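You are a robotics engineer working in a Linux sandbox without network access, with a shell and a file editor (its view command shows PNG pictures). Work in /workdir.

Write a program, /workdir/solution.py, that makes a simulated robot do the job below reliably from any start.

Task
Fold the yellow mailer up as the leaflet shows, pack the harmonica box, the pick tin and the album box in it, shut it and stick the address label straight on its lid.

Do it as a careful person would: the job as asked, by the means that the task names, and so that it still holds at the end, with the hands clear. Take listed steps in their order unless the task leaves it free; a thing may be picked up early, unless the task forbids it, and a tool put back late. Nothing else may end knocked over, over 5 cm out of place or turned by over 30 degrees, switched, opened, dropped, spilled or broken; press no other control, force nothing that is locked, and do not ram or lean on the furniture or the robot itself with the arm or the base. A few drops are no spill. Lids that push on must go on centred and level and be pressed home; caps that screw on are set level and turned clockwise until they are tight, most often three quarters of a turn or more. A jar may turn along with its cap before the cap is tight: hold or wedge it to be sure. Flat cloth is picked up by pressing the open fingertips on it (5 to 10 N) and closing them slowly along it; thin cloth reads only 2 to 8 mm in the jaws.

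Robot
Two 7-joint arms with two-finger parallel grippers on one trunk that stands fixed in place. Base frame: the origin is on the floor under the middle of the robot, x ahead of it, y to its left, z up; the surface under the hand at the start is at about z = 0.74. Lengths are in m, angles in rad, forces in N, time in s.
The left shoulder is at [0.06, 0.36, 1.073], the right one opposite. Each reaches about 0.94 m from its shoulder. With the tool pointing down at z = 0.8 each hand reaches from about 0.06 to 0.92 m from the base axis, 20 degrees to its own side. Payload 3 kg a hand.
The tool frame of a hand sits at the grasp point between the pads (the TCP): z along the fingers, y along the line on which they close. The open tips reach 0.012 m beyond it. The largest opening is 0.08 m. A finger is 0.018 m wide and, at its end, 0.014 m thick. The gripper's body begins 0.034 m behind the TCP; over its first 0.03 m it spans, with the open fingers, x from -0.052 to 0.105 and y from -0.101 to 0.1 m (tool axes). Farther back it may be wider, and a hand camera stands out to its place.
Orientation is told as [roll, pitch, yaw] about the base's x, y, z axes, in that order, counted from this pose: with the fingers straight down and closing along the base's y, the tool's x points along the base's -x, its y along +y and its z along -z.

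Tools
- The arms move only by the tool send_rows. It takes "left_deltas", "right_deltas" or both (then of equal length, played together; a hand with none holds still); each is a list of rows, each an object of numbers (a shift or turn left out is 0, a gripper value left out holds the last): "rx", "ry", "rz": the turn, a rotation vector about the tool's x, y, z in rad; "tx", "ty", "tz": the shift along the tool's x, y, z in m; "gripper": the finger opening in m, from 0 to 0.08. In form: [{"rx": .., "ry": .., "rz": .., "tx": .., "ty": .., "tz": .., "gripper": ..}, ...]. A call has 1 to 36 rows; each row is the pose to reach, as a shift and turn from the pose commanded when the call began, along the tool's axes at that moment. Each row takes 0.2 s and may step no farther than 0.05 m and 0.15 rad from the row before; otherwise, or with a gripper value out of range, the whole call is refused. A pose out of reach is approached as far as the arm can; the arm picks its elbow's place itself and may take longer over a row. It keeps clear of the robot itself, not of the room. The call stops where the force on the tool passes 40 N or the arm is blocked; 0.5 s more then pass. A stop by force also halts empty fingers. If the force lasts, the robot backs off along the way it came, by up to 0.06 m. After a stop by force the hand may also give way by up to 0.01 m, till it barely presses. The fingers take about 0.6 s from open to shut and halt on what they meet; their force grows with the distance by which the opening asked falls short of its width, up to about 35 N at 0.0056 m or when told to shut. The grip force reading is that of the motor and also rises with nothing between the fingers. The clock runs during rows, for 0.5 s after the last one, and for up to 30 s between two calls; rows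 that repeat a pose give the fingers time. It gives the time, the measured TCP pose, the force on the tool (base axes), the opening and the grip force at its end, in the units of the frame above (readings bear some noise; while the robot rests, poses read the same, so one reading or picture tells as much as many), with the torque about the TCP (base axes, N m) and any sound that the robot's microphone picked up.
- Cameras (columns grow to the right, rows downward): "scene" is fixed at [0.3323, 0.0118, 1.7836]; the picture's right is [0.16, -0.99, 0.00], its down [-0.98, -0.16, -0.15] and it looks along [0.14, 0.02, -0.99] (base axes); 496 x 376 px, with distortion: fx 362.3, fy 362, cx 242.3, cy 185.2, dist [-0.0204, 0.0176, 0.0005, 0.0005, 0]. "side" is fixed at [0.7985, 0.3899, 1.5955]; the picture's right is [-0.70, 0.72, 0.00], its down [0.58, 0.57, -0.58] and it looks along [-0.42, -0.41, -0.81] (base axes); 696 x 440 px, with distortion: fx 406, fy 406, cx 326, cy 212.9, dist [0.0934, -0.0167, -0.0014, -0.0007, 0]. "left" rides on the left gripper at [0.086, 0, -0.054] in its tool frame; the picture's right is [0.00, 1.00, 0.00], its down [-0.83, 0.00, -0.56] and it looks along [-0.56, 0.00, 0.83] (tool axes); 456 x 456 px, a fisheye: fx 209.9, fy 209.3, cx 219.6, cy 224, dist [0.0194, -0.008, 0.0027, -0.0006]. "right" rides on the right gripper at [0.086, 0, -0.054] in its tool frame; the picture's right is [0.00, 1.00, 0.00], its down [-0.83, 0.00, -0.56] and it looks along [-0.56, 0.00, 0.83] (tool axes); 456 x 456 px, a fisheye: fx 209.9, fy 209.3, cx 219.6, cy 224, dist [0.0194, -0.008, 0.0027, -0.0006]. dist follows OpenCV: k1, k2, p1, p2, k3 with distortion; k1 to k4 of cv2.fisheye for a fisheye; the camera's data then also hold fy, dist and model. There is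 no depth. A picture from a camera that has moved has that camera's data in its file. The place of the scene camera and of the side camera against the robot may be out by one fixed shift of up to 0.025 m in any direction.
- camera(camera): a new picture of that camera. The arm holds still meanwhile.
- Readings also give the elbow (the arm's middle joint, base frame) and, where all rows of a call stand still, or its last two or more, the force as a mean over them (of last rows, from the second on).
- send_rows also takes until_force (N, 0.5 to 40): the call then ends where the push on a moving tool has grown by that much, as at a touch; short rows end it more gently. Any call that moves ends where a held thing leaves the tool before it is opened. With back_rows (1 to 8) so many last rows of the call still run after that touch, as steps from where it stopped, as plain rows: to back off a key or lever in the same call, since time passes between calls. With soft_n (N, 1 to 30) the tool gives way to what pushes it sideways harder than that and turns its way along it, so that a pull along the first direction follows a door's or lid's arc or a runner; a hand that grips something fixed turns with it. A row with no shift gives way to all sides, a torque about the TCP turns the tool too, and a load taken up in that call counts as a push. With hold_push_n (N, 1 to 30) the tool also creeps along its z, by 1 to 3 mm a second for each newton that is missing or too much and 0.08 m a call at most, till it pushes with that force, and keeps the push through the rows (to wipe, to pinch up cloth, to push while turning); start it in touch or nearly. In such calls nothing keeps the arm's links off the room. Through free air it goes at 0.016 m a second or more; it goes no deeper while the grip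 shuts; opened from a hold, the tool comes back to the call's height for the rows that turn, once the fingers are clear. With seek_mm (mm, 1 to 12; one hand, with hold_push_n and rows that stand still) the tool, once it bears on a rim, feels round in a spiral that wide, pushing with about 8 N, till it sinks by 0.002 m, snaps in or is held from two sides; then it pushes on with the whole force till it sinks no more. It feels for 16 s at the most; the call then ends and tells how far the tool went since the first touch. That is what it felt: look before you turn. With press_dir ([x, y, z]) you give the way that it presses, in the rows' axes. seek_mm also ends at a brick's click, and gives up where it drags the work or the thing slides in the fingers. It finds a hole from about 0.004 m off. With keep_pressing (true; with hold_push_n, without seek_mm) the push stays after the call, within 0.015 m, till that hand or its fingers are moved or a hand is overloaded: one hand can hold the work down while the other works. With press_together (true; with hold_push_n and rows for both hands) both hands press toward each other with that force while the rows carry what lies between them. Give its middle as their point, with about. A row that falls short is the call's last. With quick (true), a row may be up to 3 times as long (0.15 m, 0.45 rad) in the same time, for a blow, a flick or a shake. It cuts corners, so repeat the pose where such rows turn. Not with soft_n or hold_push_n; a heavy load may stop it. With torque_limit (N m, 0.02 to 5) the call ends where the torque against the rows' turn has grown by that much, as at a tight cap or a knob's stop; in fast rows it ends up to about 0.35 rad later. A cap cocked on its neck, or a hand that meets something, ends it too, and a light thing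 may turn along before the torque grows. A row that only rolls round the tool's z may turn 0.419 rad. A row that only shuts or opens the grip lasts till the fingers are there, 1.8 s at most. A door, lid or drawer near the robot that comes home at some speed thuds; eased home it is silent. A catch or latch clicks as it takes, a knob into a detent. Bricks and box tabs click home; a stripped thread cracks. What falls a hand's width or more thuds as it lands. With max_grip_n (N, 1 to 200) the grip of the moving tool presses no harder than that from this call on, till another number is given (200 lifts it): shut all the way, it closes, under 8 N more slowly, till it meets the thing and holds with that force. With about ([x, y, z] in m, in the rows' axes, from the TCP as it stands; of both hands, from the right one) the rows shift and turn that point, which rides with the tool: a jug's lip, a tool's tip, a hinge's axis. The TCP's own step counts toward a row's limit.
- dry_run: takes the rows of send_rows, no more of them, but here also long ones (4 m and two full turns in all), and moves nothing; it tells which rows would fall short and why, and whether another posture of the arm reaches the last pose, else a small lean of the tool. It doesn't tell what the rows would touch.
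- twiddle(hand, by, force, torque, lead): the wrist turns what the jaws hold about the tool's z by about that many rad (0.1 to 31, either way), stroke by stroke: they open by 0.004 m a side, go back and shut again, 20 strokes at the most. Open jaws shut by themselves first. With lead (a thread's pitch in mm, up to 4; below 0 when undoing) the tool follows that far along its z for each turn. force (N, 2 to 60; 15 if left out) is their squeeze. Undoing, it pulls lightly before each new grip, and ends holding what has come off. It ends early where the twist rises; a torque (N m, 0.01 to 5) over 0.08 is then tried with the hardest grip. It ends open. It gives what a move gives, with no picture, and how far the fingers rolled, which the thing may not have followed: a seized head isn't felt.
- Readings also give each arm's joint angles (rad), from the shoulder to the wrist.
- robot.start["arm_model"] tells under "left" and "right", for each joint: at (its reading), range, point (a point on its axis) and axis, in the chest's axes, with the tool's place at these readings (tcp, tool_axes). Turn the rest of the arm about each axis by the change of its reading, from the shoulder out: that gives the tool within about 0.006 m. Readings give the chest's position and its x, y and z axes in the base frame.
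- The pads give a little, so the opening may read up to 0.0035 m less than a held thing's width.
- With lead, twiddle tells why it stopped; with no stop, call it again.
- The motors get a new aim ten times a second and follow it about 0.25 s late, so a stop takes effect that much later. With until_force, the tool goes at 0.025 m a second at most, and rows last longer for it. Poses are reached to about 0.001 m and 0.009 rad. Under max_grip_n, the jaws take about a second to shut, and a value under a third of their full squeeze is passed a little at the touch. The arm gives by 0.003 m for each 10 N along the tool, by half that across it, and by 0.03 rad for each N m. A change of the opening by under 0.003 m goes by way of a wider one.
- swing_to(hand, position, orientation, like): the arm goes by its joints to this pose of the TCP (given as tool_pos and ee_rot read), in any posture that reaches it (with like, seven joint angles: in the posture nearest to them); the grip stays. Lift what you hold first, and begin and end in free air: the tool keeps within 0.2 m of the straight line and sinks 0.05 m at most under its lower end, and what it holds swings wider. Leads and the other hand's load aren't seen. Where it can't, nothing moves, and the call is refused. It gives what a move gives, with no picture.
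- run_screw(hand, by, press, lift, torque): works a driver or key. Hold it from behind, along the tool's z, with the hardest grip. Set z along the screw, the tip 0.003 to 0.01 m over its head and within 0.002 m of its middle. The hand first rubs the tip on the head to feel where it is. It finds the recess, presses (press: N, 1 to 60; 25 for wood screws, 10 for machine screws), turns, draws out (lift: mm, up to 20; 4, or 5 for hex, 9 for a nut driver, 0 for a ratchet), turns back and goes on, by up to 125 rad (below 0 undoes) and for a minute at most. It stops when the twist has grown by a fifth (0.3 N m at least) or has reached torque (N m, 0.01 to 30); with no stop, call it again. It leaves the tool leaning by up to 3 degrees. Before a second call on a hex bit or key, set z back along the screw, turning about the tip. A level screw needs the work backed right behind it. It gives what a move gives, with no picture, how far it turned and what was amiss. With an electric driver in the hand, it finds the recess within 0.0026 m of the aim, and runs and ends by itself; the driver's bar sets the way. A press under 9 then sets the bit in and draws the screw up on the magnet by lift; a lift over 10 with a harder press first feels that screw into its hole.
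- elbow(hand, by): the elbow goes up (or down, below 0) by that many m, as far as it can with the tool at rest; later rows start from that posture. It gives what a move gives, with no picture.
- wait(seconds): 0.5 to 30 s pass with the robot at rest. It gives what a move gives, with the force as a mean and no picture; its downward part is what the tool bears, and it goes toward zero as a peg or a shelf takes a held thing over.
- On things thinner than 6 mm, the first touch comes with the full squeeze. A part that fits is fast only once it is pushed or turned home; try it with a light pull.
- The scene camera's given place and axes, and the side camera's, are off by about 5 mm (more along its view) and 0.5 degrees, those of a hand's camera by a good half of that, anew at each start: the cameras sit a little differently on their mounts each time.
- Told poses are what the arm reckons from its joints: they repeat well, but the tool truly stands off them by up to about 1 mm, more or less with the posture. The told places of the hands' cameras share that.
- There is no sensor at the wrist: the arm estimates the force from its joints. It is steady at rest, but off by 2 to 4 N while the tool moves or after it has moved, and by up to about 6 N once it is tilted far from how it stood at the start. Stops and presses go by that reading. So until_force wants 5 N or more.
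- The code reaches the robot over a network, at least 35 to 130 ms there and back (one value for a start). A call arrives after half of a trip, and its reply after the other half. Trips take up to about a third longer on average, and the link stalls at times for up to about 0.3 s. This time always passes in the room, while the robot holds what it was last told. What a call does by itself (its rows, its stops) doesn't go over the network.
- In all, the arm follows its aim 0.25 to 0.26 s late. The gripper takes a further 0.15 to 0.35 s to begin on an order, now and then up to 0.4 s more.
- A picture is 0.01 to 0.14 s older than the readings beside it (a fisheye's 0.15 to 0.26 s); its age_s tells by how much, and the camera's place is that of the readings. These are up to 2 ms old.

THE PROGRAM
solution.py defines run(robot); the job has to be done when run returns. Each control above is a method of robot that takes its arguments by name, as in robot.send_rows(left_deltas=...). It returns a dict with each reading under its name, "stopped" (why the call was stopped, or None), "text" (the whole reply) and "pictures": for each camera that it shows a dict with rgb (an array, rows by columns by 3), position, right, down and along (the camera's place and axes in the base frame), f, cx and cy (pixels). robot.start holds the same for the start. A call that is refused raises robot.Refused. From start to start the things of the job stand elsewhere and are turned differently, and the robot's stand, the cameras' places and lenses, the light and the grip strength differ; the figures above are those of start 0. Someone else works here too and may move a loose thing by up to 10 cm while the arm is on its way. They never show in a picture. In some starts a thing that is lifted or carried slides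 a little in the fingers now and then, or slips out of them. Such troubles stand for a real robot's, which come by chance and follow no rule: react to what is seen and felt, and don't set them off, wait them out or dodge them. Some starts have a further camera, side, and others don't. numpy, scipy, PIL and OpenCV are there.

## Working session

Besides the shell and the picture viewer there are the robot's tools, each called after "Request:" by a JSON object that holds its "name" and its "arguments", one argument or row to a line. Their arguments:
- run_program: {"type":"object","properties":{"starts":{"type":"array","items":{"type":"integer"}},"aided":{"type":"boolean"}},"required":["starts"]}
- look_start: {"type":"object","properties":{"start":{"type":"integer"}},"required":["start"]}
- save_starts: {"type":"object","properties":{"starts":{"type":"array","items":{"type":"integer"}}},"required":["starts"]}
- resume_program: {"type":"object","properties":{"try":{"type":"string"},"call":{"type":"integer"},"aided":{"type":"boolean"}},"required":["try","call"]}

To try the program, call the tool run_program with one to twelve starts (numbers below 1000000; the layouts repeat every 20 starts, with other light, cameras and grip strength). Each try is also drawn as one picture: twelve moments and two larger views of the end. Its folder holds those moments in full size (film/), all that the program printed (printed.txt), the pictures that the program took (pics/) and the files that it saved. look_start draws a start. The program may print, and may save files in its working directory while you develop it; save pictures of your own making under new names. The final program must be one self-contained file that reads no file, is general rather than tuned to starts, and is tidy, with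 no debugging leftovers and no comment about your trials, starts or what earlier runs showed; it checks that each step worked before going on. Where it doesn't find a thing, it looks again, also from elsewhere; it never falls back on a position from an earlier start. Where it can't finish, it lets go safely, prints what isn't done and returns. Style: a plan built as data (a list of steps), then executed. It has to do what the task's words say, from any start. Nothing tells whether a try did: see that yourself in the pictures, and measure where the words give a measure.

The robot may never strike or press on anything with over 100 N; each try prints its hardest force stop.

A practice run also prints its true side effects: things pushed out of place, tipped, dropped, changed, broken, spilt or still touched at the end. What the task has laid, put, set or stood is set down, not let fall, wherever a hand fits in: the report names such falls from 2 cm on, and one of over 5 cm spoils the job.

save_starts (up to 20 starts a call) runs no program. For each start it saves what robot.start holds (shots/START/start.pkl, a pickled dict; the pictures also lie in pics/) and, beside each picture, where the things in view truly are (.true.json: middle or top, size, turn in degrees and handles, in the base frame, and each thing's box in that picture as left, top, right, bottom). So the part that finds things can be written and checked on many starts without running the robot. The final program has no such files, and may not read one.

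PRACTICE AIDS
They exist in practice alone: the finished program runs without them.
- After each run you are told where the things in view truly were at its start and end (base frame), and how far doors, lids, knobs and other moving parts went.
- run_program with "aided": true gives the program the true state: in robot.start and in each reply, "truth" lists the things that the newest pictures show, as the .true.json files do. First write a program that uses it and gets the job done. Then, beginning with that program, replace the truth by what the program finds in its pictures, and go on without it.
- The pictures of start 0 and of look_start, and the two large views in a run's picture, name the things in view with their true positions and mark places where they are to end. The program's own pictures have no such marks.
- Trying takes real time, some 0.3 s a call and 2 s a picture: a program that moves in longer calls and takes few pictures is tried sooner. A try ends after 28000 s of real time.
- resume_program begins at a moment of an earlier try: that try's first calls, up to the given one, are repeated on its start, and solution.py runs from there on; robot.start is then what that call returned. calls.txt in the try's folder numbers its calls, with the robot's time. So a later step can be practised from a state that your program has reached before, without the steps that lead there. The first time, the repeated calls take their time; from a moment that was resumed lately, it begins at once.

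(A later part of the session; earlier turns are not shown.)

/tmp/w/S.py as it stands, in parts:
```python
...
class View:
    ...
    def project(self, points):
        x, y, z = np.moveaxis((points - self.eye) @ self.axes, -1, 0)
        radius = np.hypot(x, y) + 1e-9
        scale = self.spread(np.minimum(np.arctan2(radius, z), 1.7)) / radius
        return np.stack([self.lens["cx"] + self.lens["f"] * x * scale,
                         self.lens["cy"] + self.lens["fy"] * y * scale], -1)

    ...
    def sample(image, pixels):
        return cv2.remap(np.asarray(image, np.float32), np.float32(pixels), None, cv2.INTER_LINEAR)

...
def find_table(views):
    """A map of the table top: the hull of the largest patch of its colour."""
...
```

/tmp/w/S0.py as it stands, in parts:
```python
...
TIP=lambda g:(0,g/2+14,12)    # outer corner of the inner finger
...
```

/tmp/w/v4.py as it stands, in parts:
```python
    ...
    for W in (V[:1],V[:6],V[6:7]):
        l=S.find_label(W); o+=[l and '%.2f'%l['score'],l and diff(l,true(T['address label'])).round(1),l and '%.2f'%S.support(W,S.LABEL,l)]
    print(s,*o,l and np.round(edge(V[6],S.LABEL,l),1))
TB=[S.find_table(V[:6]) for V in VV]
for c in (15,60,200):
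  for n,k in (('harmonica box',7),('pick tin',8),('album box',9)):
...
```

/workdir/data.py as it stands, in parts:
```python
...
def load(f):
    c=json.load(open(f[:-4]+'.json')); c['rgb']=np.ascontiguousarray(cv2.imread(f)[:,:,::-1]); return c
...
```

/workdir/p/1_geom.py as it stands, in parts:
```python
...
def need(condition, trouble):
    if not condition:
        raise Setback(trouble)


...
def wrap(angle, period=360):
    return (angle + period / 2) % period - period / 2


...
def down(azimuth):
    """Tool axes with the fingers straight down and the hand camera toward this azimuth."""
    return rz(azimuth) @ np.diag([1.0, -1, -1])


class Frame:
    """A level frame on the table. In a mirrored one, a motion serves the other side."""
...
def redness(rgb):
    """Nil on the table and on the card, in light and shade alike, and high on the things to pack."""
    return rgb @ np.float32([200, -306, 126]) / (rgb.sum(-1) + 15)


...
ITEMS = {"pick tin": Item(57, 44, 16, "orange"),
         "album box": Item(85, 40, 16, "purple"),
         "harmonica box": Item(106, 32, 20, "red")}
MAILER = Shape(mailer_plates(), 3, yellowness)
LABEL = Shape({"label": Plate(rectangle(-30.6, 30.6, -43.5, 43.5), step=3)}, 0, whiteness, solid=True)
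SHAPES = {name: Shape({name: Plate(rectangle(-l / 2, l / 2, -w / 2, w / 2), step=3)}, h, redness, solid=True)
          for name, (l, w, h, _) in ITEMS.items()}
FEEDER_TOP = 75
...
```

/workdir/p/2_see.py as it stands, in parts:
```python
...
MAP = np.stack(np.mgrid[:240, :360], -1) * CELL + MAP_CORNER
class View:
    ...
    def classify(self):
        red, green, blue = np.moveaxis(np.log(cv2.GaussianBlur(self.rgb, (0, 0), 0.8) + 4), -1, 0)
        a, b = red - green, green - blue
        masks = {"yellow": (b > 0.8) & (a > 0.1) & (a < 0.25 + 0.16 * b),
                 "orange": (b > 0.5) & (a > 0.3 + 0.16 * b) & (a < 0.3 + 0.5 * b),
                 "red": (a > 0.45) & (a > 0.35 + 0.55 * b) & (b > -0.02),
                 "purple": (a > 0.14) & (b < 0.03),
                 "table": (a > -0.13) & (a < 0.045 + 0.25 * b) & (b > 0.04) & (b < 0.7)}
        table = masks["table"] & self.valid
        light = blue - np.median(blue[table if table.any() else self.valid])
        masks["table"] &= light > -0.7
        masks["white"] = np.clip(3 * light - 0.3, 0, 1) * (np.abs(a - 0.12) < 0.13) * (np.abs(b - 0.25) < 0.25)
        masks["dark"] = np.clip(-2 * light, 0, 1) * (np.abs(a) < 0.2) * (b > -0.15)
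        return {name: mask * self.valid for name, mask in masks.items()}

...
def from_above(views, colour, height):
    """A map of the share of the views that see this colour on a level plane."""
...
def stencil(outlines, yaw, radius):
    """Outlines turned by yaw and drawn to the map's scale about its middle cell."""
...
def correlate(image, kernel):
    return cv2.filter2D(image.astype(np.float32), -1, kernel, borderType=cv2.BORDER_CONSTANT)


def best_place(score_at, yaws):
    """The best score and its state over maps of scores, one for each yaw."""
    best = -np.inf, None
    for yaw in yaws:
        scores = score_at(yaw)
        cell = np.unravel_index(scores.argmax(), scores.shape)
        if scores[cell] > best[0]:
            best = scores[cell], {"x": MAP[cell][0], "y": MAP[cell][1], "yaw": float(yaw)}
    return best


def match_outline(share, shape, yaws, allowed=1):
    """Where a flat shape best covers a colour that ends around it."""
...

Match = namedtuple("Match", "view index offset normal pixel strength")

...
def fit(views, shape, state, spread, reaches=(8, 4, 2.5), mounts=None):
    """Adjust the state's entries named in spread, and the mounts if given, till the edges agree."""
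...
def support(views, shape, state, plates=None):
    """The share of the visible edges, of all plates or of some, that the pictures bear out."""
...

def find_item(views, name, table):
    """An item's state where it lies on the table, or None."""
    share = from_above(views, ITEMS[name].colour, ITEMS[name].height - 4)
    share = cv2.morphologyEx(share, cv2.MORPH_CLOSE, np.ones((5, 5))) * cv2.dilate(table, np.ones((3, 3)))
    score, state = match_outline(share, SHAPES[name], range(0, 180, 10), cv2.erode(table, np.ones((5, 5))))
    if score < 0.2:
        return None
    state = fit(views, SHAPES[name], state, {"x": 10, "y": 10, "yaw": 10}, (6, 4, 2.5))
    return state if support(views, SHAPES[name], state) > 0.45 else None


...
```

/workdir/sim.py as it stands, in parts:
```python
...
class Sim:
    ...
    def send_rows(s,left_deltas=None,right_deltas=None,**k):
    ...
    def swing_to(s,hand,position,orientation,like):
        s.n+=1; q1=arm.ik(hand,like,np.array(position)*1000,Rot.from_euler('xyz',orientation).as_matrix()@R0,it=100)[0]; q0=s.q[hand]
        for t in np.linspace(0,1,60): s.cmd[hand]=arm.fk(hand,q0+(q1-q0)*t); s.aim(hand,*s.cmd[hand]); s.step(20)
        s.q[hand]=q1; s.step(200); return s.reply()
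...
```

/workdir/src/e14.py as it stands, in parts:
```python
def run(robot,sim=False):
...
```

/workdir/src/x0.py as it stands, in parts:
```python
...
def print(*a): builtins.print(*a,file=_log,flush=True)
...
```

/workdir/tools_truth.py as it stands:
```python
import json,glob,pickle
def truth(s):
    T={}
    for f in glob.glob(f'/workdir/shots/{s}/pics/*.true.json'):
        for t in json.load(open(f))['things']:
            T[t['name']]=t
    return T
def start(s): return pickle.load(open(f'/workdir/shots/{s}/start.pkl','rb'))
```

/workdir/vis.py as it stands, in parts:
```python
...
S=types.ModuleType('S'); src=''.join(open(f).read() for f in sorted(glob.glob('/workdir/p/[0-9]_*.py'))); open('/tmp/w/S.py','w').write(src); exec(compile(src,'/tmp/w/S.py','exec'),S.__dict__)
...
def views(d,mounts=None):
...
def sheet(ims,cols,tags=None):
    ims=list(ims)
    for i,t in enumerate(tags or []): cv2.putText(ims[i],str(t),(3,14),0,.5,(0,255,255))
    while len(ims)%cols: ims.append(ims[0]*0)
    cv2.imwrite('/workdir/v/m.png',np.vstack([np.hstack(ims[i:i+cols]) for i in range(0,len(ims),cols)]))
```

View /workdir/v/m.png

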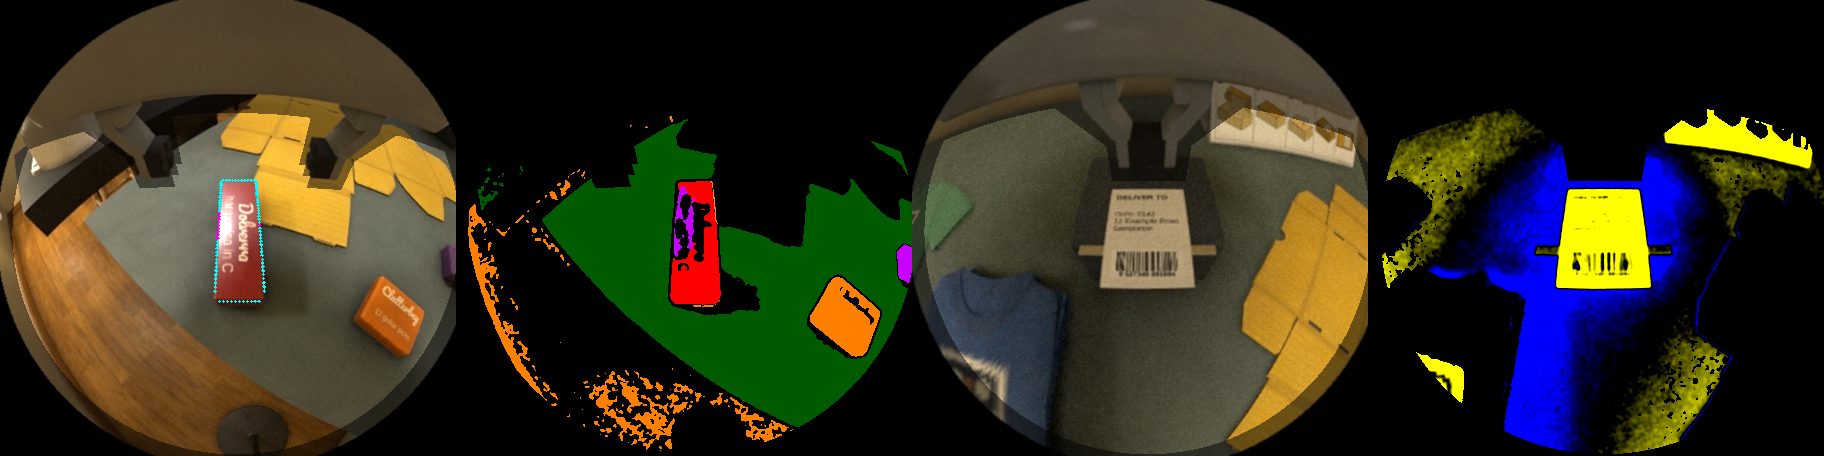

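```bash
cd /workdir && python3 - <<'E'
s=open('p/2_see.py').read()
s=s.replace('''"red": (a > 0.45) & (a > 0.35 + 0.55 * b) & (b > -0.02),''','''"red": (a > 0.27 + 0.7 * b) & (b > 0.1 - 0.5 * a) & (b > -0.12),''').replace('''"purple": (a > 0.14) & (b < 0.03),''','''"purple": (a > 0.12) & (b < np.maximum(0.06 - 0.5 * a, -0.15)),''')
a=s.index('def best_place'); b=s.index('Match = namedtuple')
s=s[:a]+'''def match_outline(share, shape, yaws, allowed=1, count=3):
    """The few distinct places where a flat shape best covers a colour that ends around it."""
    outlines = [plate.corners for plate in shape.plates.values()]
    radius = np.linalg.norm(np.vstack(outlines), axis=1).max() + 30
    scores, found = [], []
    for yaw in yaws:
        inside = stencil(outlines, yaw, radius)
        around = cv2.dilate(inside, np.ones((9, 9))) - inside
        scores.append(correlate(share, inside / inside.sum() - around / around.sum()) * allowed)
    scores = np.array(scores)
    while len(found) < count and scores.max() > 0.2:
        turn, row, column = np.unravel_index(scores.argmax(), scores.shape)
        x, y = MAP[row, column]
        found.append({"x": x, "y": y, "yaw": float(yaws[turn])})
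        scores[:, np.linalg.norm(MAP - (x, y), axis=2) < 11] = 0
    return found


'''+s[b:]
a=s.index('def find_item')
s=s[:a]+'''def best_fit(views, shape, guesses, least=0.55):
    """The guess that the pictures bear out best once it is fitted, or None."""
    states = [fit(views, shape, guess, {"x": 15, "y": 15, "yaw": 10}) for guess in guesses]
    shares = [support(views, shape, state) for state in states]
    return states[np.argmax(shares)] if max(shares, default=0) > least else None


def find_blank(views):
    """The state of the mailer while it lies flat, or None."""
    return best_fit(views, MAILER, match_outline(from_above(views, "yellow", 3), MAILER, range(0, 360, 6)))


def find_item(views, name, table, z=0):
    """The state of an item that lies flat at about this height, or None."""
    share = from_above(views, ITEMS[name].colour, z + ITEMS[name].height - 4)
    share = cv2.morphologyEx(share, cv2.MORPH_CLOSE, np.ones((5, 5))) * cv2.dilate(table, np.ones((3, 3)))
    guesses = match_outline(share, SHAPES[name], range(0, 180, 10), cv2.erode(table, np.ones((5, 5))))
    return best_fit(views, SHAPES[name], [{**guess, "z": z} for guess in guesses], 0.45)


def find_label(views):
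    """The label's state on its dark feeder, which juts it out toward the robot, or None."""
    white, dark = (from_above(views, colour, FEEDER_TOP) for colour in ("white", "dark"))
    white = cv2.morphologyEx(white, cv2.MORPH_CLOSE, np.ones((5, 5)))
    guesses = match_outline(white, LABEL, range(-180, 0, 8), cv2.blur(dark, (33, 33)) > 0.12, 5)
    return best_fit(views, LABEL, [{**guess, "z": FEEDER_TOP} for guess in guesses], 0.65)

'''
open('p/2_see.py','w').write(s)
s=open('p/1_geom.py').read()
s=s.replace("rgb @ np.float32([200, -306, 126]) / (rgb.sum(-1) + 15)","rgb @ np.float32([230, -352, 145]) / (rgb.sum(-1) + 45)")
open('p/1_geom.py','w').write(s)
s=open('/tmp/w/v4.py').read()
s=s.replace("l and '%.2f'%l['score'],","").replace("(15,60,200)","(45,)")
open('/tmp/w/v4.py','w').write(s)
E
python3 /tmp/w/v4.py
```

```text
0 [-0.6  0.5  0.5] 0.88 [-0.6  0.5  0.6] 0.93 None None None
1 [-2.3 -0.6  0.1] 0.96 [-3.  -0.1  0.7] 0.98 None None None
2 [-1.3 -0.8 -0.2] 0.96 [-1.4 -0.7  0.5] 0.97 None None None
3 [0.1 1.1 1.5] 0.84 [0.2 1.3 1.3] 0.93 None None None
4 [-1.1  0.8 -0.1] 0.96 [-1.2  1.5  0.4] 0.95 None None None
5 [-0.8  0.6  0.6] 0.95 [-1.   1.1  0.7] 0.98 None None None
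6 [-0.1 -0.6 -0.1] 0.96 [-0.5 -0.3  0.6] 0.98 None None None
7 [-0.4  0.2 -0.2] 0.96 [-0.9  0.7 -0.3] 0.96 None None None
8 [ 0.9 -1.6  0.1] 0.96 [ 0.7 -1.3  0.3] 0.98 None None None
9 [-1.3 -1.7 -0.4] 0.96 [-1.1 -1.3  0.3] 0.98 None None None
10 [-1.7  0.   0.5] 0.95 [-1.5  0.4  0.6] 0.98 None None None
11 [ 0.4  0.3 -0. ] 0.89 [0.6 1.1 0.5] 0.95 None None None
12 [-2.2 -0.2  0.3] 0.96 [-2.3  0.4  0.9] 0.98 None None None
13 [ 0.5 -1.3  0.2] 0.95 [ 1.  -0.8  0.9] 0.98 None None None
14 [-0.1  0.4  1. ] 0.95 [0.4 0.3 0.7] 0.98 None None None
15 [-3.1  0.2  1. ] 0.95 [-2.7  0.5  0.4] 0.98 None None None
16 [-0.3 -0.1 -0.5] 0.96 [-0.6  0.3 -0.2] 0.98 None None None
17 [-0.  -0.8 -0.6] 0.96 [ 0.1  0.2 -0.1] 0.95 None None None
18 [-0.1 -1.   0.2] 0.96 [ 0.9 -0.7  0.5] 0.95 None None None
19 [-0.4 -0.6  0.2] 0.96 [-0.4 -0.4  0.5] 0.96 None None None
45 harmo 20 [1.  1.5 0.5] [2.4 3.2 1.8] 0.83 20 [1.2 1.2 0.3] [3.3 3.8 0.7] 0.85 [ 0.01  0.1  -0.28 -0.27]
45 pick  20 [1.5 2.  1.3] [2.7 4.9 3.1] 0.64 20 [1.2 0.9 0.4] [2.9 2.  1. ] 0.72 [ 0.78  0.36 -0.22 -0.3 ]
45 album 20 [1.2 1.6 0.8] [2.1 3.4 2.7] 0.68 20 [0.8 0.8 0.4] [1.6 1.8 0.8] 0.64 [ 0.4   0.23 -0.36 -0.27]
```

```bash
cd /workdir && sed -i 's/rectangle(-30.6, 30.6, -43.5, 43.5)/rectangle(-31.4, 31.4, -44.5, 44.5)/' p/1_geom.py && python3 /tmp/w/v4.py | cut -c1-120 | head -20; cp /tmp/w/v[345].py /tmp/w/cal.pkl /workdir/src/; cat /tmp/w/k3.py /tmp/w/k4.py; cat /tmp/w/formed.txt /tmp/w/packed.txt
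```

```text
0 [0.5 0.8 0.2] 0.96 [-0.1  0.9  0.6] 0.95 [1.6 1.  0. ] 0.96 [-0.5 -0.4 -1.  -0.2]
1 [-1.4 -0.3 -0. ] 0.96 [-1.6  0.  -0.1] 0.98 [-0.5 -0.5 -0.2] 0.96 [-0.1 -0.1 -0.4 -0.1]
2 [-0.8 -0.9 -0.2] 0.96 [-0.9 -0.3  0.4] 0.97 [0.5 0.1 0. ] 0.96 [-0.   0.  -0.1  0. ]
3 [1.1 0.4 0.9] 0.95 [1.2 0.7 1. ] 0.98 [ 1.2  0.4 -0. ] 0.96 [-0.3 -0.3 -1.1 -0.1]
4 [-0.   0.8 -0.1] 0.96 [-0.4  1.5  0.2] 0.96 [ 0.4  0.9 -0.2] 0.96 [-0.3 -0.3 -0.9 -0.2]
5 [ 0.3  0.6 -0.1] 0.95 [0.2 1.1 0.4] 0.98 [ 0.8  0.8 -0.4] 0.96 [-0.2 -0.3 -0.9 -0.1]
6 [ 0.9 -0.2  0.2] 0.96 [ 0.5 -0.   0.3] 0.99 [0.7 1.4 0.2] 0.96 [-0.2 -0.2 -0.8 -0.2]
7 [ 0.1  0.1 -0.2] 0.96 [-0.6  0.8 -0. ] 0.96 [ 0.6  0.3 -0.6] 0.96 [ 0.  -0.  -0.4 -0.2]
8 [ 1.9 -1.   0.1] 0.96 [ 1.8 -0.9  0.1] 0.98 [1.3 1.3 0.1] 0.96 [-0.1 -0.1 -0.5 -0.2]
9 [-0.6 -1.5 -0.4] 0.96 [-0.4 -0.7 -0. ] 0.98 [ 0.2  0.1 -0.5] 0.96 [ 0.   0.  -0.4 -0.2]
10 [-0.7  0.   0. ] 0.96 [-0.4  0.7  0.2] 0.99 [0.6 0.9 0.1] 0.96 [-0.2 -0.2 -0.6 -0.2]
11 [1.4 0.1 0. ] 0.96 [1.6 0.4 0.3] 0.98 [ 1.2  0.1 -0.3] 0.96 [-0.3 -0.4 -1.  -0.2]
12 [-1.4 -0.1  0.4] 0.96 [-1.4  0.2  0.6] 0.98 [-0.4 -0.9  0.1] 0.96 [-0.1 -0.1 -0.5 -0.2]
13 [ 1.5 -1.4  0.2] 0.95 [ 2.  -1.1  0.5] 0.98 [ 1.4 -0.6  0.1] 0.96 [-0.   0.  -0.4 -0.2]
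14 [1.  0.1 0.5] 0.95 [1.3 1.  0.7] 0.99 [1.7 1.4 0.1] 0.96 [-0.1 -0.  -0.5 -0.2]
15 [-2.2  0.1  0.3] 0.95 [-1.5  0.4  0.4] 0.98 [ 0.5  1.2 -0.3] 0.96 [-0.1 -0.1 -0.5 -0.2]
16 [ 0.8  0.3 -0.4] 0.96 [ 0.7  0.5 -0.3] 0.98 [ 1.1  0.8 -0.4] 0.96 [-0.3 -0.2 -1.  -0.2]
17 [ 0.9 -0.4 -0.7] 0.96 [0.8 0.8 0.1] 0.97 [ 1.   1.  -0.6] 0.96 [-0.1 -0.1 -0.4 -0.2]
18 [ 1.3 -0.8  0.4] 0.96 [ 1.  -0.6  0.4] 0.96 [ 1.2 -0.4 -0.1] 0.96 [-0.2 -0.2 -0.9 -0.2]
19 [ 0.1 -0.4  0.3] 0.96 [ 0.2 -0.3  0.3] 0.97 [ 0.3 -0.4 -0. ] 0.96 [-0.1 -0.  -0.4 -0.1]
import sys; sys.path.insert(0,'/workdir')
from barm import *; from solution import *; import builtins; print=builtins.print
from tools_truth import truth
for cam in (180,0):
  recs=[];tags=[]
  for s in range(20):
    t=truth(s).get('address label')
    if not t: continue
    A=Frame(t['centre'][0]*1000,t['centre'][1]*1000,t['yaw']); r=Rec(); b=Bot(r)
    def P(y,z,p=32,g=None): return A((0,y,z),Rx(90-p)@down(cam),(0,0,4),g)
    b.move(left=[A((0,10,150),down(-90)),A((0,-80,190),down(cam)),P(-90,120,50),P(-66,86),P(-36,78)]); recs.append(r); tags.append((s,*map(int,A.o[:2]),int(A.yaw)))
  print(cam); show(scan(recs)[::2],tags[::2])
print(tags)
import sys; sys.path.insert(0,'/workdir')
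from barm import *; from solution import *; import builtins; print=builtins.print
from tools_truth import truth
recs=[];tags=[]
def azi(h,cam):
    c=-105 if h=='right' else 105; e=(cam-c+180)%360-180+c; s=-180 if h=='right' else 180
    return np.linspace(s,e,4)[1:]
for s in range(20):
    t=truth(s)['yellow mailer']; B=Frame(t['centre'][0]*1000,t['centre'][1]*1000,t['yaw'])
    for h,w in (('left','right'),('right','left')):
        r=Rec(); b=Bot(r)
        b.move(**{k:[W((450,330 if k=='left' else -330,260),down(a)) for a in azi(k,B.yaw+c)] for k,c in ((h,90),(w,-90))})
        front_wall(b,B,h,w); recs.append(r); tags.append('%d %d,%d,%d %s'%(s,*B.o[:2],B.yaw,w[0]))
O=scan(recs,(-20,25,45,65))
for i in np.argsort([int(t.split()[1].split(',')[2]) for t in tags[::2]]):
  k=int(not -95<int(tags[2*i].split()[1].split(',')[2])<90)
  print('%-20s'%tags[2*i+k],' | '.join('g%4d q6 %5.2f lim %5.2f j%d'%tuple(o[[0,3,5,6]]) for o in O[2*i+k]))
493,-129,-90,ang=dict(fw=90,bw=89,lfe=90,rfe=90,lbe=90,rbe=90,low=90,row=90,lwt=90,rwt=90,liw=90,riw=90),lock='lr',load=70
451,-62,0,ang=dict(fw=90,bw=89,lfe=90,rfe=90,lbe=90,rbe=90,low=90,row=90,lwt=90,rwt=90,liw=90,riw=90,llw=97,rlw=97,l=-6,tf=52),lock='lr',load=70
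```

```bash
cd /workdir && sed -i 's/rectangle(-31.4, 31.4, -44.5, 44.5)/rectangle(-31.5, 31.5, -44.7, 44.7)/' p/1_geom.py && cat > /tmp/w/v6.py <<'E'
import sys,time,pickle; sys.path.insert(0,'/workdir')
from vis import *
cal=pickle.load(open('/tmp/w/cal.pkl','rb')); ims=[]
for s,ks in ((9,(1,7,8,9)),(19,(1,7,8,9))):
  V=views(data.run(s),cal[s][0]); tb=S.find_table(V[:6]); print(s,S.MAP[tb>0].min(0))
  for k in ks:
    v=V[k]; X,Y=np.meshgrid(np.arange(1200,0,-3.),np.arange(-200,-1400,-3.),indexing='ij')
    im=np.clip(v.sample(v.rgb,v.project(np.dstack([X,Y,X*0-725])))*2,0,255).astype(np.uint8)[:,:,::-1].copy()
    for a in range(0,400,33): im[int(round(a/33*100/3)),::8]=255; im[::8,int(round(a/33*100/3))]=255 if a<390 else 0
    ims.append(im)
sheet(ims,4)
E
sed -i 's/range(0,400,33)/range(0,390,33)/' /tmp/w/v6.py; python3 /tmp/w/v6.py
```

```text
9 [ 232. -268.]
19 [ 236. -364.]
```

View /workdir/v/m.png

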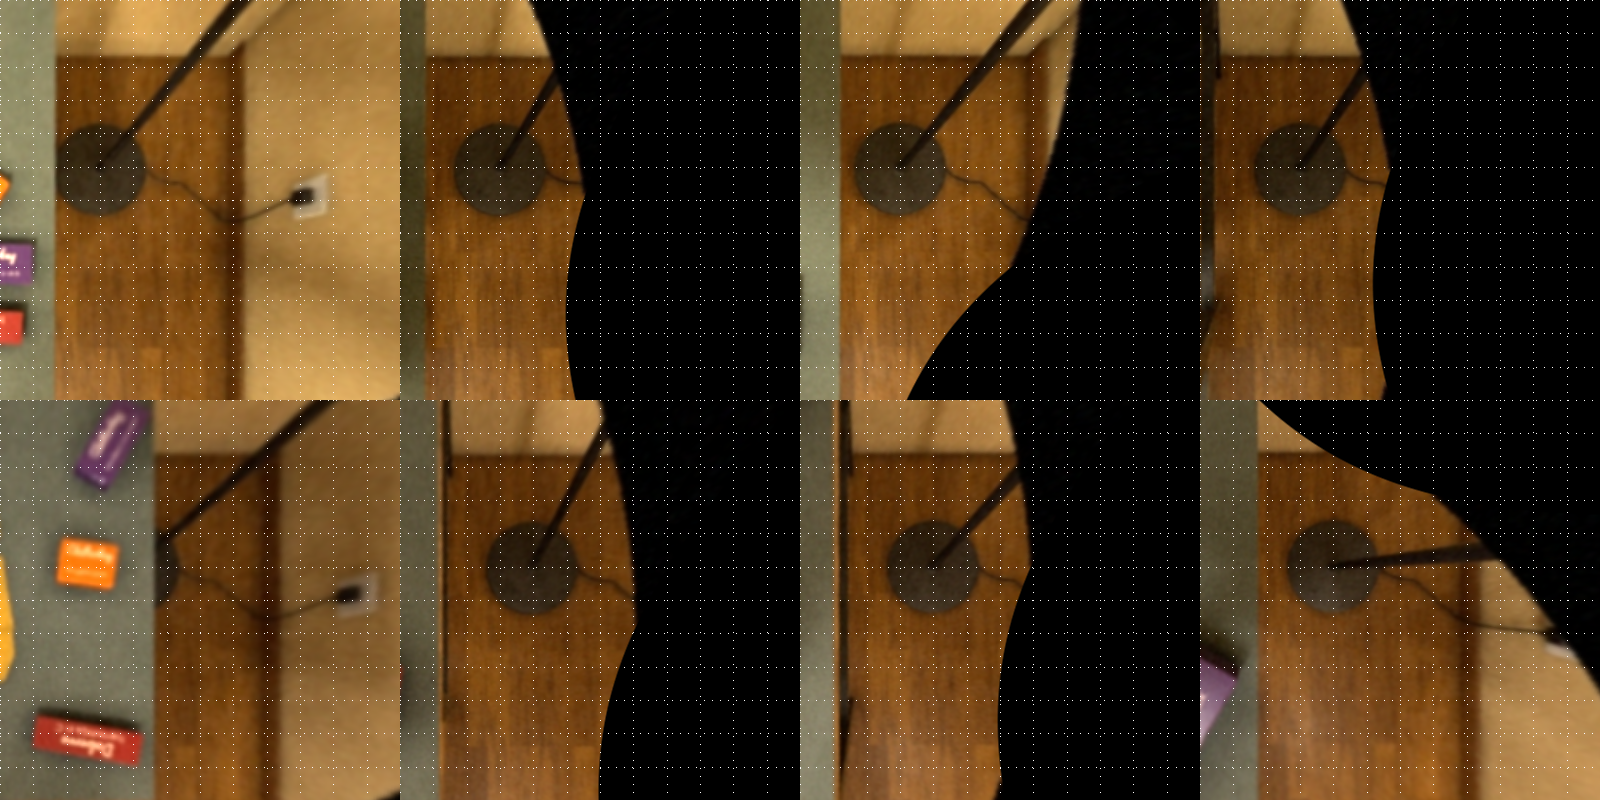

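```bash
cd /workdir && cat > p/3_arms.py <<'E'

# ---------------------------------------------------------------- moving

WORLD = Frame(0, 0, 0)
HIGH = 320
SHOULDER = {hand: np.array([60.0, 360 * SIDE[hand]]) for hand in HANDS}


def reach(hand, points):
    return np.linalg.norm(np.asarray(points)[..., :2] - SHOULDER[hand], axis=-1)


def bearing(hand, point):
    """How far the arm turns inward to reach a point."""
    x, y = point[:2] - SHOULDER[hand]
    return -SIDE[hand] * np.degrees(np.arctan2(y, x))


def wrist_roll(hand, pose):
    """How far the wrist is rolled from the middle of its range."""
    azimuth = np.degrees(np.arctan2(pose.axes[1, 0], pose.axes[0, 0]))
    return wrap(azimuth - SIDE[hand] * (135 - bearing(hand, pose.point)))


def turn_between(a, b):
    return Rotation.from_matrix(a.axes.T @ b.axes).as_rotvec()


def blend(a, b, part):
    axes = a.axes @ Rotation.from_rotvec(part * turn_between(a, b)).as_matrix()
    return Pose(a.point + part * (b.point - a.point), axes, a.opening + part * (b.opening - a.opening))


def shifted(pose, shift):
    return pose._replace(point=pose.point + shift)


def at_height(pose, height):
    return shifted(pose, (0, 0, height + TIP[2] - pose.point[2]))


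class Arms:
    """Moves the hands along lists of poses, and keeps the newest readings."""

    def __init__(self, robot):
        self.robot, self.reading = robot, robot.wait(seconds=0.5)
        self.aim = {hand: self.pose(hand) for hand in HANDS}

    def pose(self, hand):
        axes = Rotation.from_euler("xyz", self.reading[f"{hand}_ee_rot"]).as_matrix() @ down(180)
        return Pose(1000 * np.array(self.reading[f"{hand}_tool_pos"]) - TABLE, axes,
                    np.clip(1000 * self.reading[f"{hand}_gripper_width"], 0, 80))

    def lag(self, hand):
        """How far what the hand presses on keeps it from its aim."""
        return self.pose(hand).point - self.aim[hand].point

    def course(self, paths, step, turn):
        """Rows of poses that take each hand through its path, in step with the other."""
        rows = [{hand: self.aim[hand] for hand in paths}]
        for k in range(max(map(len, paths.values()))):
            legs = {}
            for hand, path in paths.items():
                a, b = rows[-1][hand], path[min(k, len(path) - 1)]
                legs[hand] = a, b._replace(opening=a.opening if b.opening is None else b.opening)
            count = max(max(np.linalg.norm(b.point - a.point) / step, abs(b.opening - a.opening) / step,
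                            np.degrees(np.linalg.norm(turn_between(a, b))) / turn, 1) for a, b in legs.values())
            rows += [{hand: blend(*leg, part) for hand, leg in legs.items()}
                     for part in np.linspace(0, 1, int(np.ceil(count)) + 1)[1:]]
        return rows[1:]

    def delta(self, hand, pose):
        aim = self.aim[hand]
        values = np.r_[(pose.point - aim.point) @ aim.axes / 1000, turn_between(aim, pose), pose.opening / 1000]
        return dict(zip(("tx", "ty", "tz", "rx", "ry", "rz", "gripper"), map(float, values)))

    def play(self, rows, **options):
        while rows:
            batch = rows[:36]
            deltas = {f"{hand}_deltas": [self.delta(hand, row[hand]) for row in batch] for hand in batch[0]}
            self.reading = self.robot.send_rows(**deltas, **options)
            stopped, done = self.reading["stopped"], len(batch)
            if stopped or "out of reach" in self.reading["text"]:
                gaps = [sum(np.linalg.norm(row[hand].point - self.pose(hand).point) for hand in row) for row in batch]
                done = np.argmin(gaps) + 1 if stopped else done
                for hand, pose in batch[done - 1].items():
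                    self.aim[hand] = self.pose(hand)._replace(opening=pose.opening)
                need(not stopped or "left the tool" in stopped, f"the arm stopped: {stopped}")
                need(stopped or gaps[-1] < 5, "a pose was out of reach")
            else:
                self.aim.update(batch[-1])
            rows = rows[done:]

    def move(self, paths, step=40, turn=8, hold=0, **options):
        """Follow the paths at so many mm and degrees a row, then hold still for some rows."""
        rows = self.course({hand: [path] if isinstance(path, Pose) else path for hand, path in paths.items()},
                           step, turn)
        self.play(rows + rows[-1:] * hold, **options)

    def travel(self, goals, step=40):
        """Cross over to above the goals at the present height, rolling each wrist the way it can, and descend."""
        paths = {}
        for hand, goal in goals.items():
            start = self.aim[hand]
            over = shifted(goal, (0, 0, max(0, start.point[2] - goal.point[2])))
            roll = wrist_roll(hand, over) - wrist_roll(hand, start)
            paths[hand] = [Pose((start.point + over.point) / 2, rz(roll / 2) @ start.axes), over, goal]
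        self.move(paths, step)

    def grip(self, hand, opening, hold=3, **options):
        """Set the jaws and give the opening that they come to."""
        self.play([{hand: self.aim[hand]._replace(opening=opening)}] * (1 + hold), **options)
        return self.pose(hand).opening

    def pinch_card(self, hand, name):
        need(1 < self.grip(hand, 0) < 6, f"the {name} is not in the jaws")

    def wait(self, seconds):
        self.reading = self.robot.wait(seconds=seconds)

    def swing(self, hand, x, y):
        """Go by the joints to high over a spot, with the elbow up and the camera toward the robot."""
        pose = WORLD((x, y, HIGH), down(180), opening=self.aim[hand].opening)
        inward = float(np.radians(bearing(hand, pose.point)))
        self.reading = self.robot.swing_to(hand=hand, position=((pose.point + TABLE) / 1000).tolist(),
                                           orientation=[0, 0, 0], like=[inward, -0.35, 0, 2.45, 0, 1.05, inward])
        self.aim[hand] = self.pose(hand) if self.reading["stopped"] else pose
        need(not self.reading["stopped"], f"the arm stopped: {self.reading['stopped']}")

E
grep -h "left the tool" runs/*/replies.jsonl | head -1 | python3 -c "
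import sys,json; r=json.loads(sys.stdin.read()); print(r['stopped'])"; grep -ho '"stopped": "[^"]*"' runs/*/replies.jsonl | sort | uniq -c | sort -rn | cut -c1-220 | head; python3 - <<'E'
from tools_truth import *
import numpy as np
for s in range(20):
    T=truth(s); st=start(s)
    print(s,[int(1000*np.hypot(T[n]['centre'][0]-.06,T[n]['centre'][1]+.36)) for n in ('harmonica box','pick tin','album box') if n in T],st['left_tool_pos'],st['right_tool_pos'],st['left_ee_rot'],st['chest position'] if 'chest position' in st else '')
E
```

```text
stopped in row 4 (right hand): the held thing left the tool; the commanded pose is now the measured one
      5 "stopped": "stopped in row 4 (right hand): the force on the tool passed its limit at 40 N (the readings are from after the stop); the commanded pose is now the measured one"
      2 "stopped": "stopped in row 2 (right hand): the force on the tool passed its limit at 40 N (the readings are from after the stop); the commanded pose is now the measured one"
      1 "stopped": "stopped in row 8 (left hand): the force on the tool passed its limit at 40 N (the readings are from after the stop); the commanded pose is now the measured one"
      1 "stopped": "stopped in row 4 (right hand): the held thing left the tool; the commanded pose is now the measured one"
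      1 "stopped": "stopped in row 3 (right hand): the force on the tool passed its limit at 40 N (the readings are from after the stop); the commanded pose is now the measured one"
      1 "stopped": "stopped in row 3 (right hand): the force on the tool passed its limit at 40 N (the readings are from after the stop) (hand on the other arm); the commanded pose is now the measured one"
      1 "stopped": "stopped in row 22 (right hand): the force on the tool passed its limit at 44 N (the readings are from after the stop) (hand on the other arm); the commanded pose is now the measured one"
      1 "stopped": "stopped in row 2 (right hand): the force on the tool passed its limit at 42 N (the readings are from after the stop) (hand on the other arm); the commanded pose is now the measured one"
      1 "stopped": "stopped in row 18 (right hand): the force on the tool passed its limit at 50 N (the readings are from after the stop); the commanded pose is now the measured one"
      1 "stopped": "stopped in row 17 (left hand): the force on the tool passed its limit at 40 N (the readings are from after the stop); the commanded pose is now the measured one"
0 [269, 596, 380] [0.4835, 0.1903, 1.024] [0.5326, -0.2803, 1.0758] [0.0, 0.0, 0.0] [0.0002, -0.0001, 1.0729]
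1 [378, 510, 665] [0.5156, 0.137, 1.0814] [0.5322, -0.2039, 1.0075] [0.0, 0.0, 0.0] [-0.0, -0.0001, 1.073]
2 [291, 557, 410] [0.4851, 0.0012, 1.0799] [0.5119, -0.393, 1.0512] [0.0, 0.0, 0.0] [0.0001, 0.0001, 1.0729]
3 [486, 685, 607] [0.5584, 0.1709, 1.0232] [0.4463, -0.2751, 0.9929] [0.0, 0.0, 0.002] [0.0, -0.0, 1.0732]
4 [393, 233, 306] [0.5738, 0.1432, 1.0597] [0.4757, -0.3512, 1.0469] [0.0, 0.0, 0.0] [0.0, 0.0002, 1.073]
5 [451, 565, 654] [0.6497, 0.1998, 1.0272] [0.4606, -0.3227, 0.9878] [0.0, 0.0, 0.0] [-0.0002, 0.0001, 1.073]
6 [591, 278, 577] [0.5285, 0.1253, 0.9906] [0.473, -0.2421, 1.0554] [0.0, 0.0, 0.0] [0.0002, -0.0001, 1.073]
7 [445, 312, 562] [0.6629, 0.1468, 0.9892] [0.5011, -0.294, 1.0295] [0.0, 0.0, 0.0] [0.0001, -0.0001, 1.0731]
8 [343, 445, 653] [0.5799, 0.1624, 1.0762] [0.4784, -0.2084, 1.0641] [0.0, 0.0, 0.002] [0.0002, -0.0001, 1.073]
9 [312, 434, 356] [0.5255, 0.2592, 1.0133] [0.5781, -0.1811, 0.9831] [0.0, 0.0, 0.002] [0.0, 0.0001, 1.0729]
10 [500, 689, 656] [0.4836, 0.0411, 1.027] [0.4802, -0.4671, 1.0812] [0.0, 0.002, 0.002] [-0.0, -0.0, 1.073]
11 [380, 522, 638] [0.5481, 0.1178, 1.0533] [0.5441, -0.4361, 1.0667] [0.0, 0.0, 0.0] [0.0001, -0.0, 1.0731]
12 [273, 333, 590] [0.5918, 0.1933, 1.0739] [0.4659, -0.2462, 1.0122] [0.0, 0.0, 0.0] [-0.0, 0.0, 1.0728]
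13 [324, 537, 655] [0.554, 0.1212, 1.0367] [0.4288, -0.2907, 1.0829] [0.0, 0.0, 0.0] [0.0, 0.0, 1.073]
14 [393, 734, 562] [0.5912, 0.2368, 1.0133] [0.5367, -0.28, 1.0812] [0.0, 0.0, 0.0] [0.0, 0.0, 1.073]
15 [468, 337, 593] [0.5066, 0.1505, 1.0681] [0.4496, -0.2546, 1.0465] [0.0, 0.003, 0.003] [-0.0, 0.0001, 1.0732]
16 [394, 599, 542] [0.6464, 0.2001, 1.0467] [0.5709, -0.3323, 1.0059] [-0.002, 0.002, 0.003] [0.0002, -0.0, 1.0731]
17 [378, 251, 524] [0.6596, 0.1958, 1.0766] [0.4634, -0.2429, 0.993] [0.0, 0.0, 0.0] [-0.0001, -0.0, 1.0731]
18 [298, 559, 660] [0.5959, 0.2772, 1.0602] [0.5776, -0.207, 1.0075] [0.0, 0.0, 0.0] [0.0001, 0.0002, 1.073]
19 [250, 424, 544] [0.4805, 0.067, 0.9814] [0.4571, -0.2956, 1.0529] [0.0, 0.0, 0.0] [-0.0001, 0.0, 1.0731]
```

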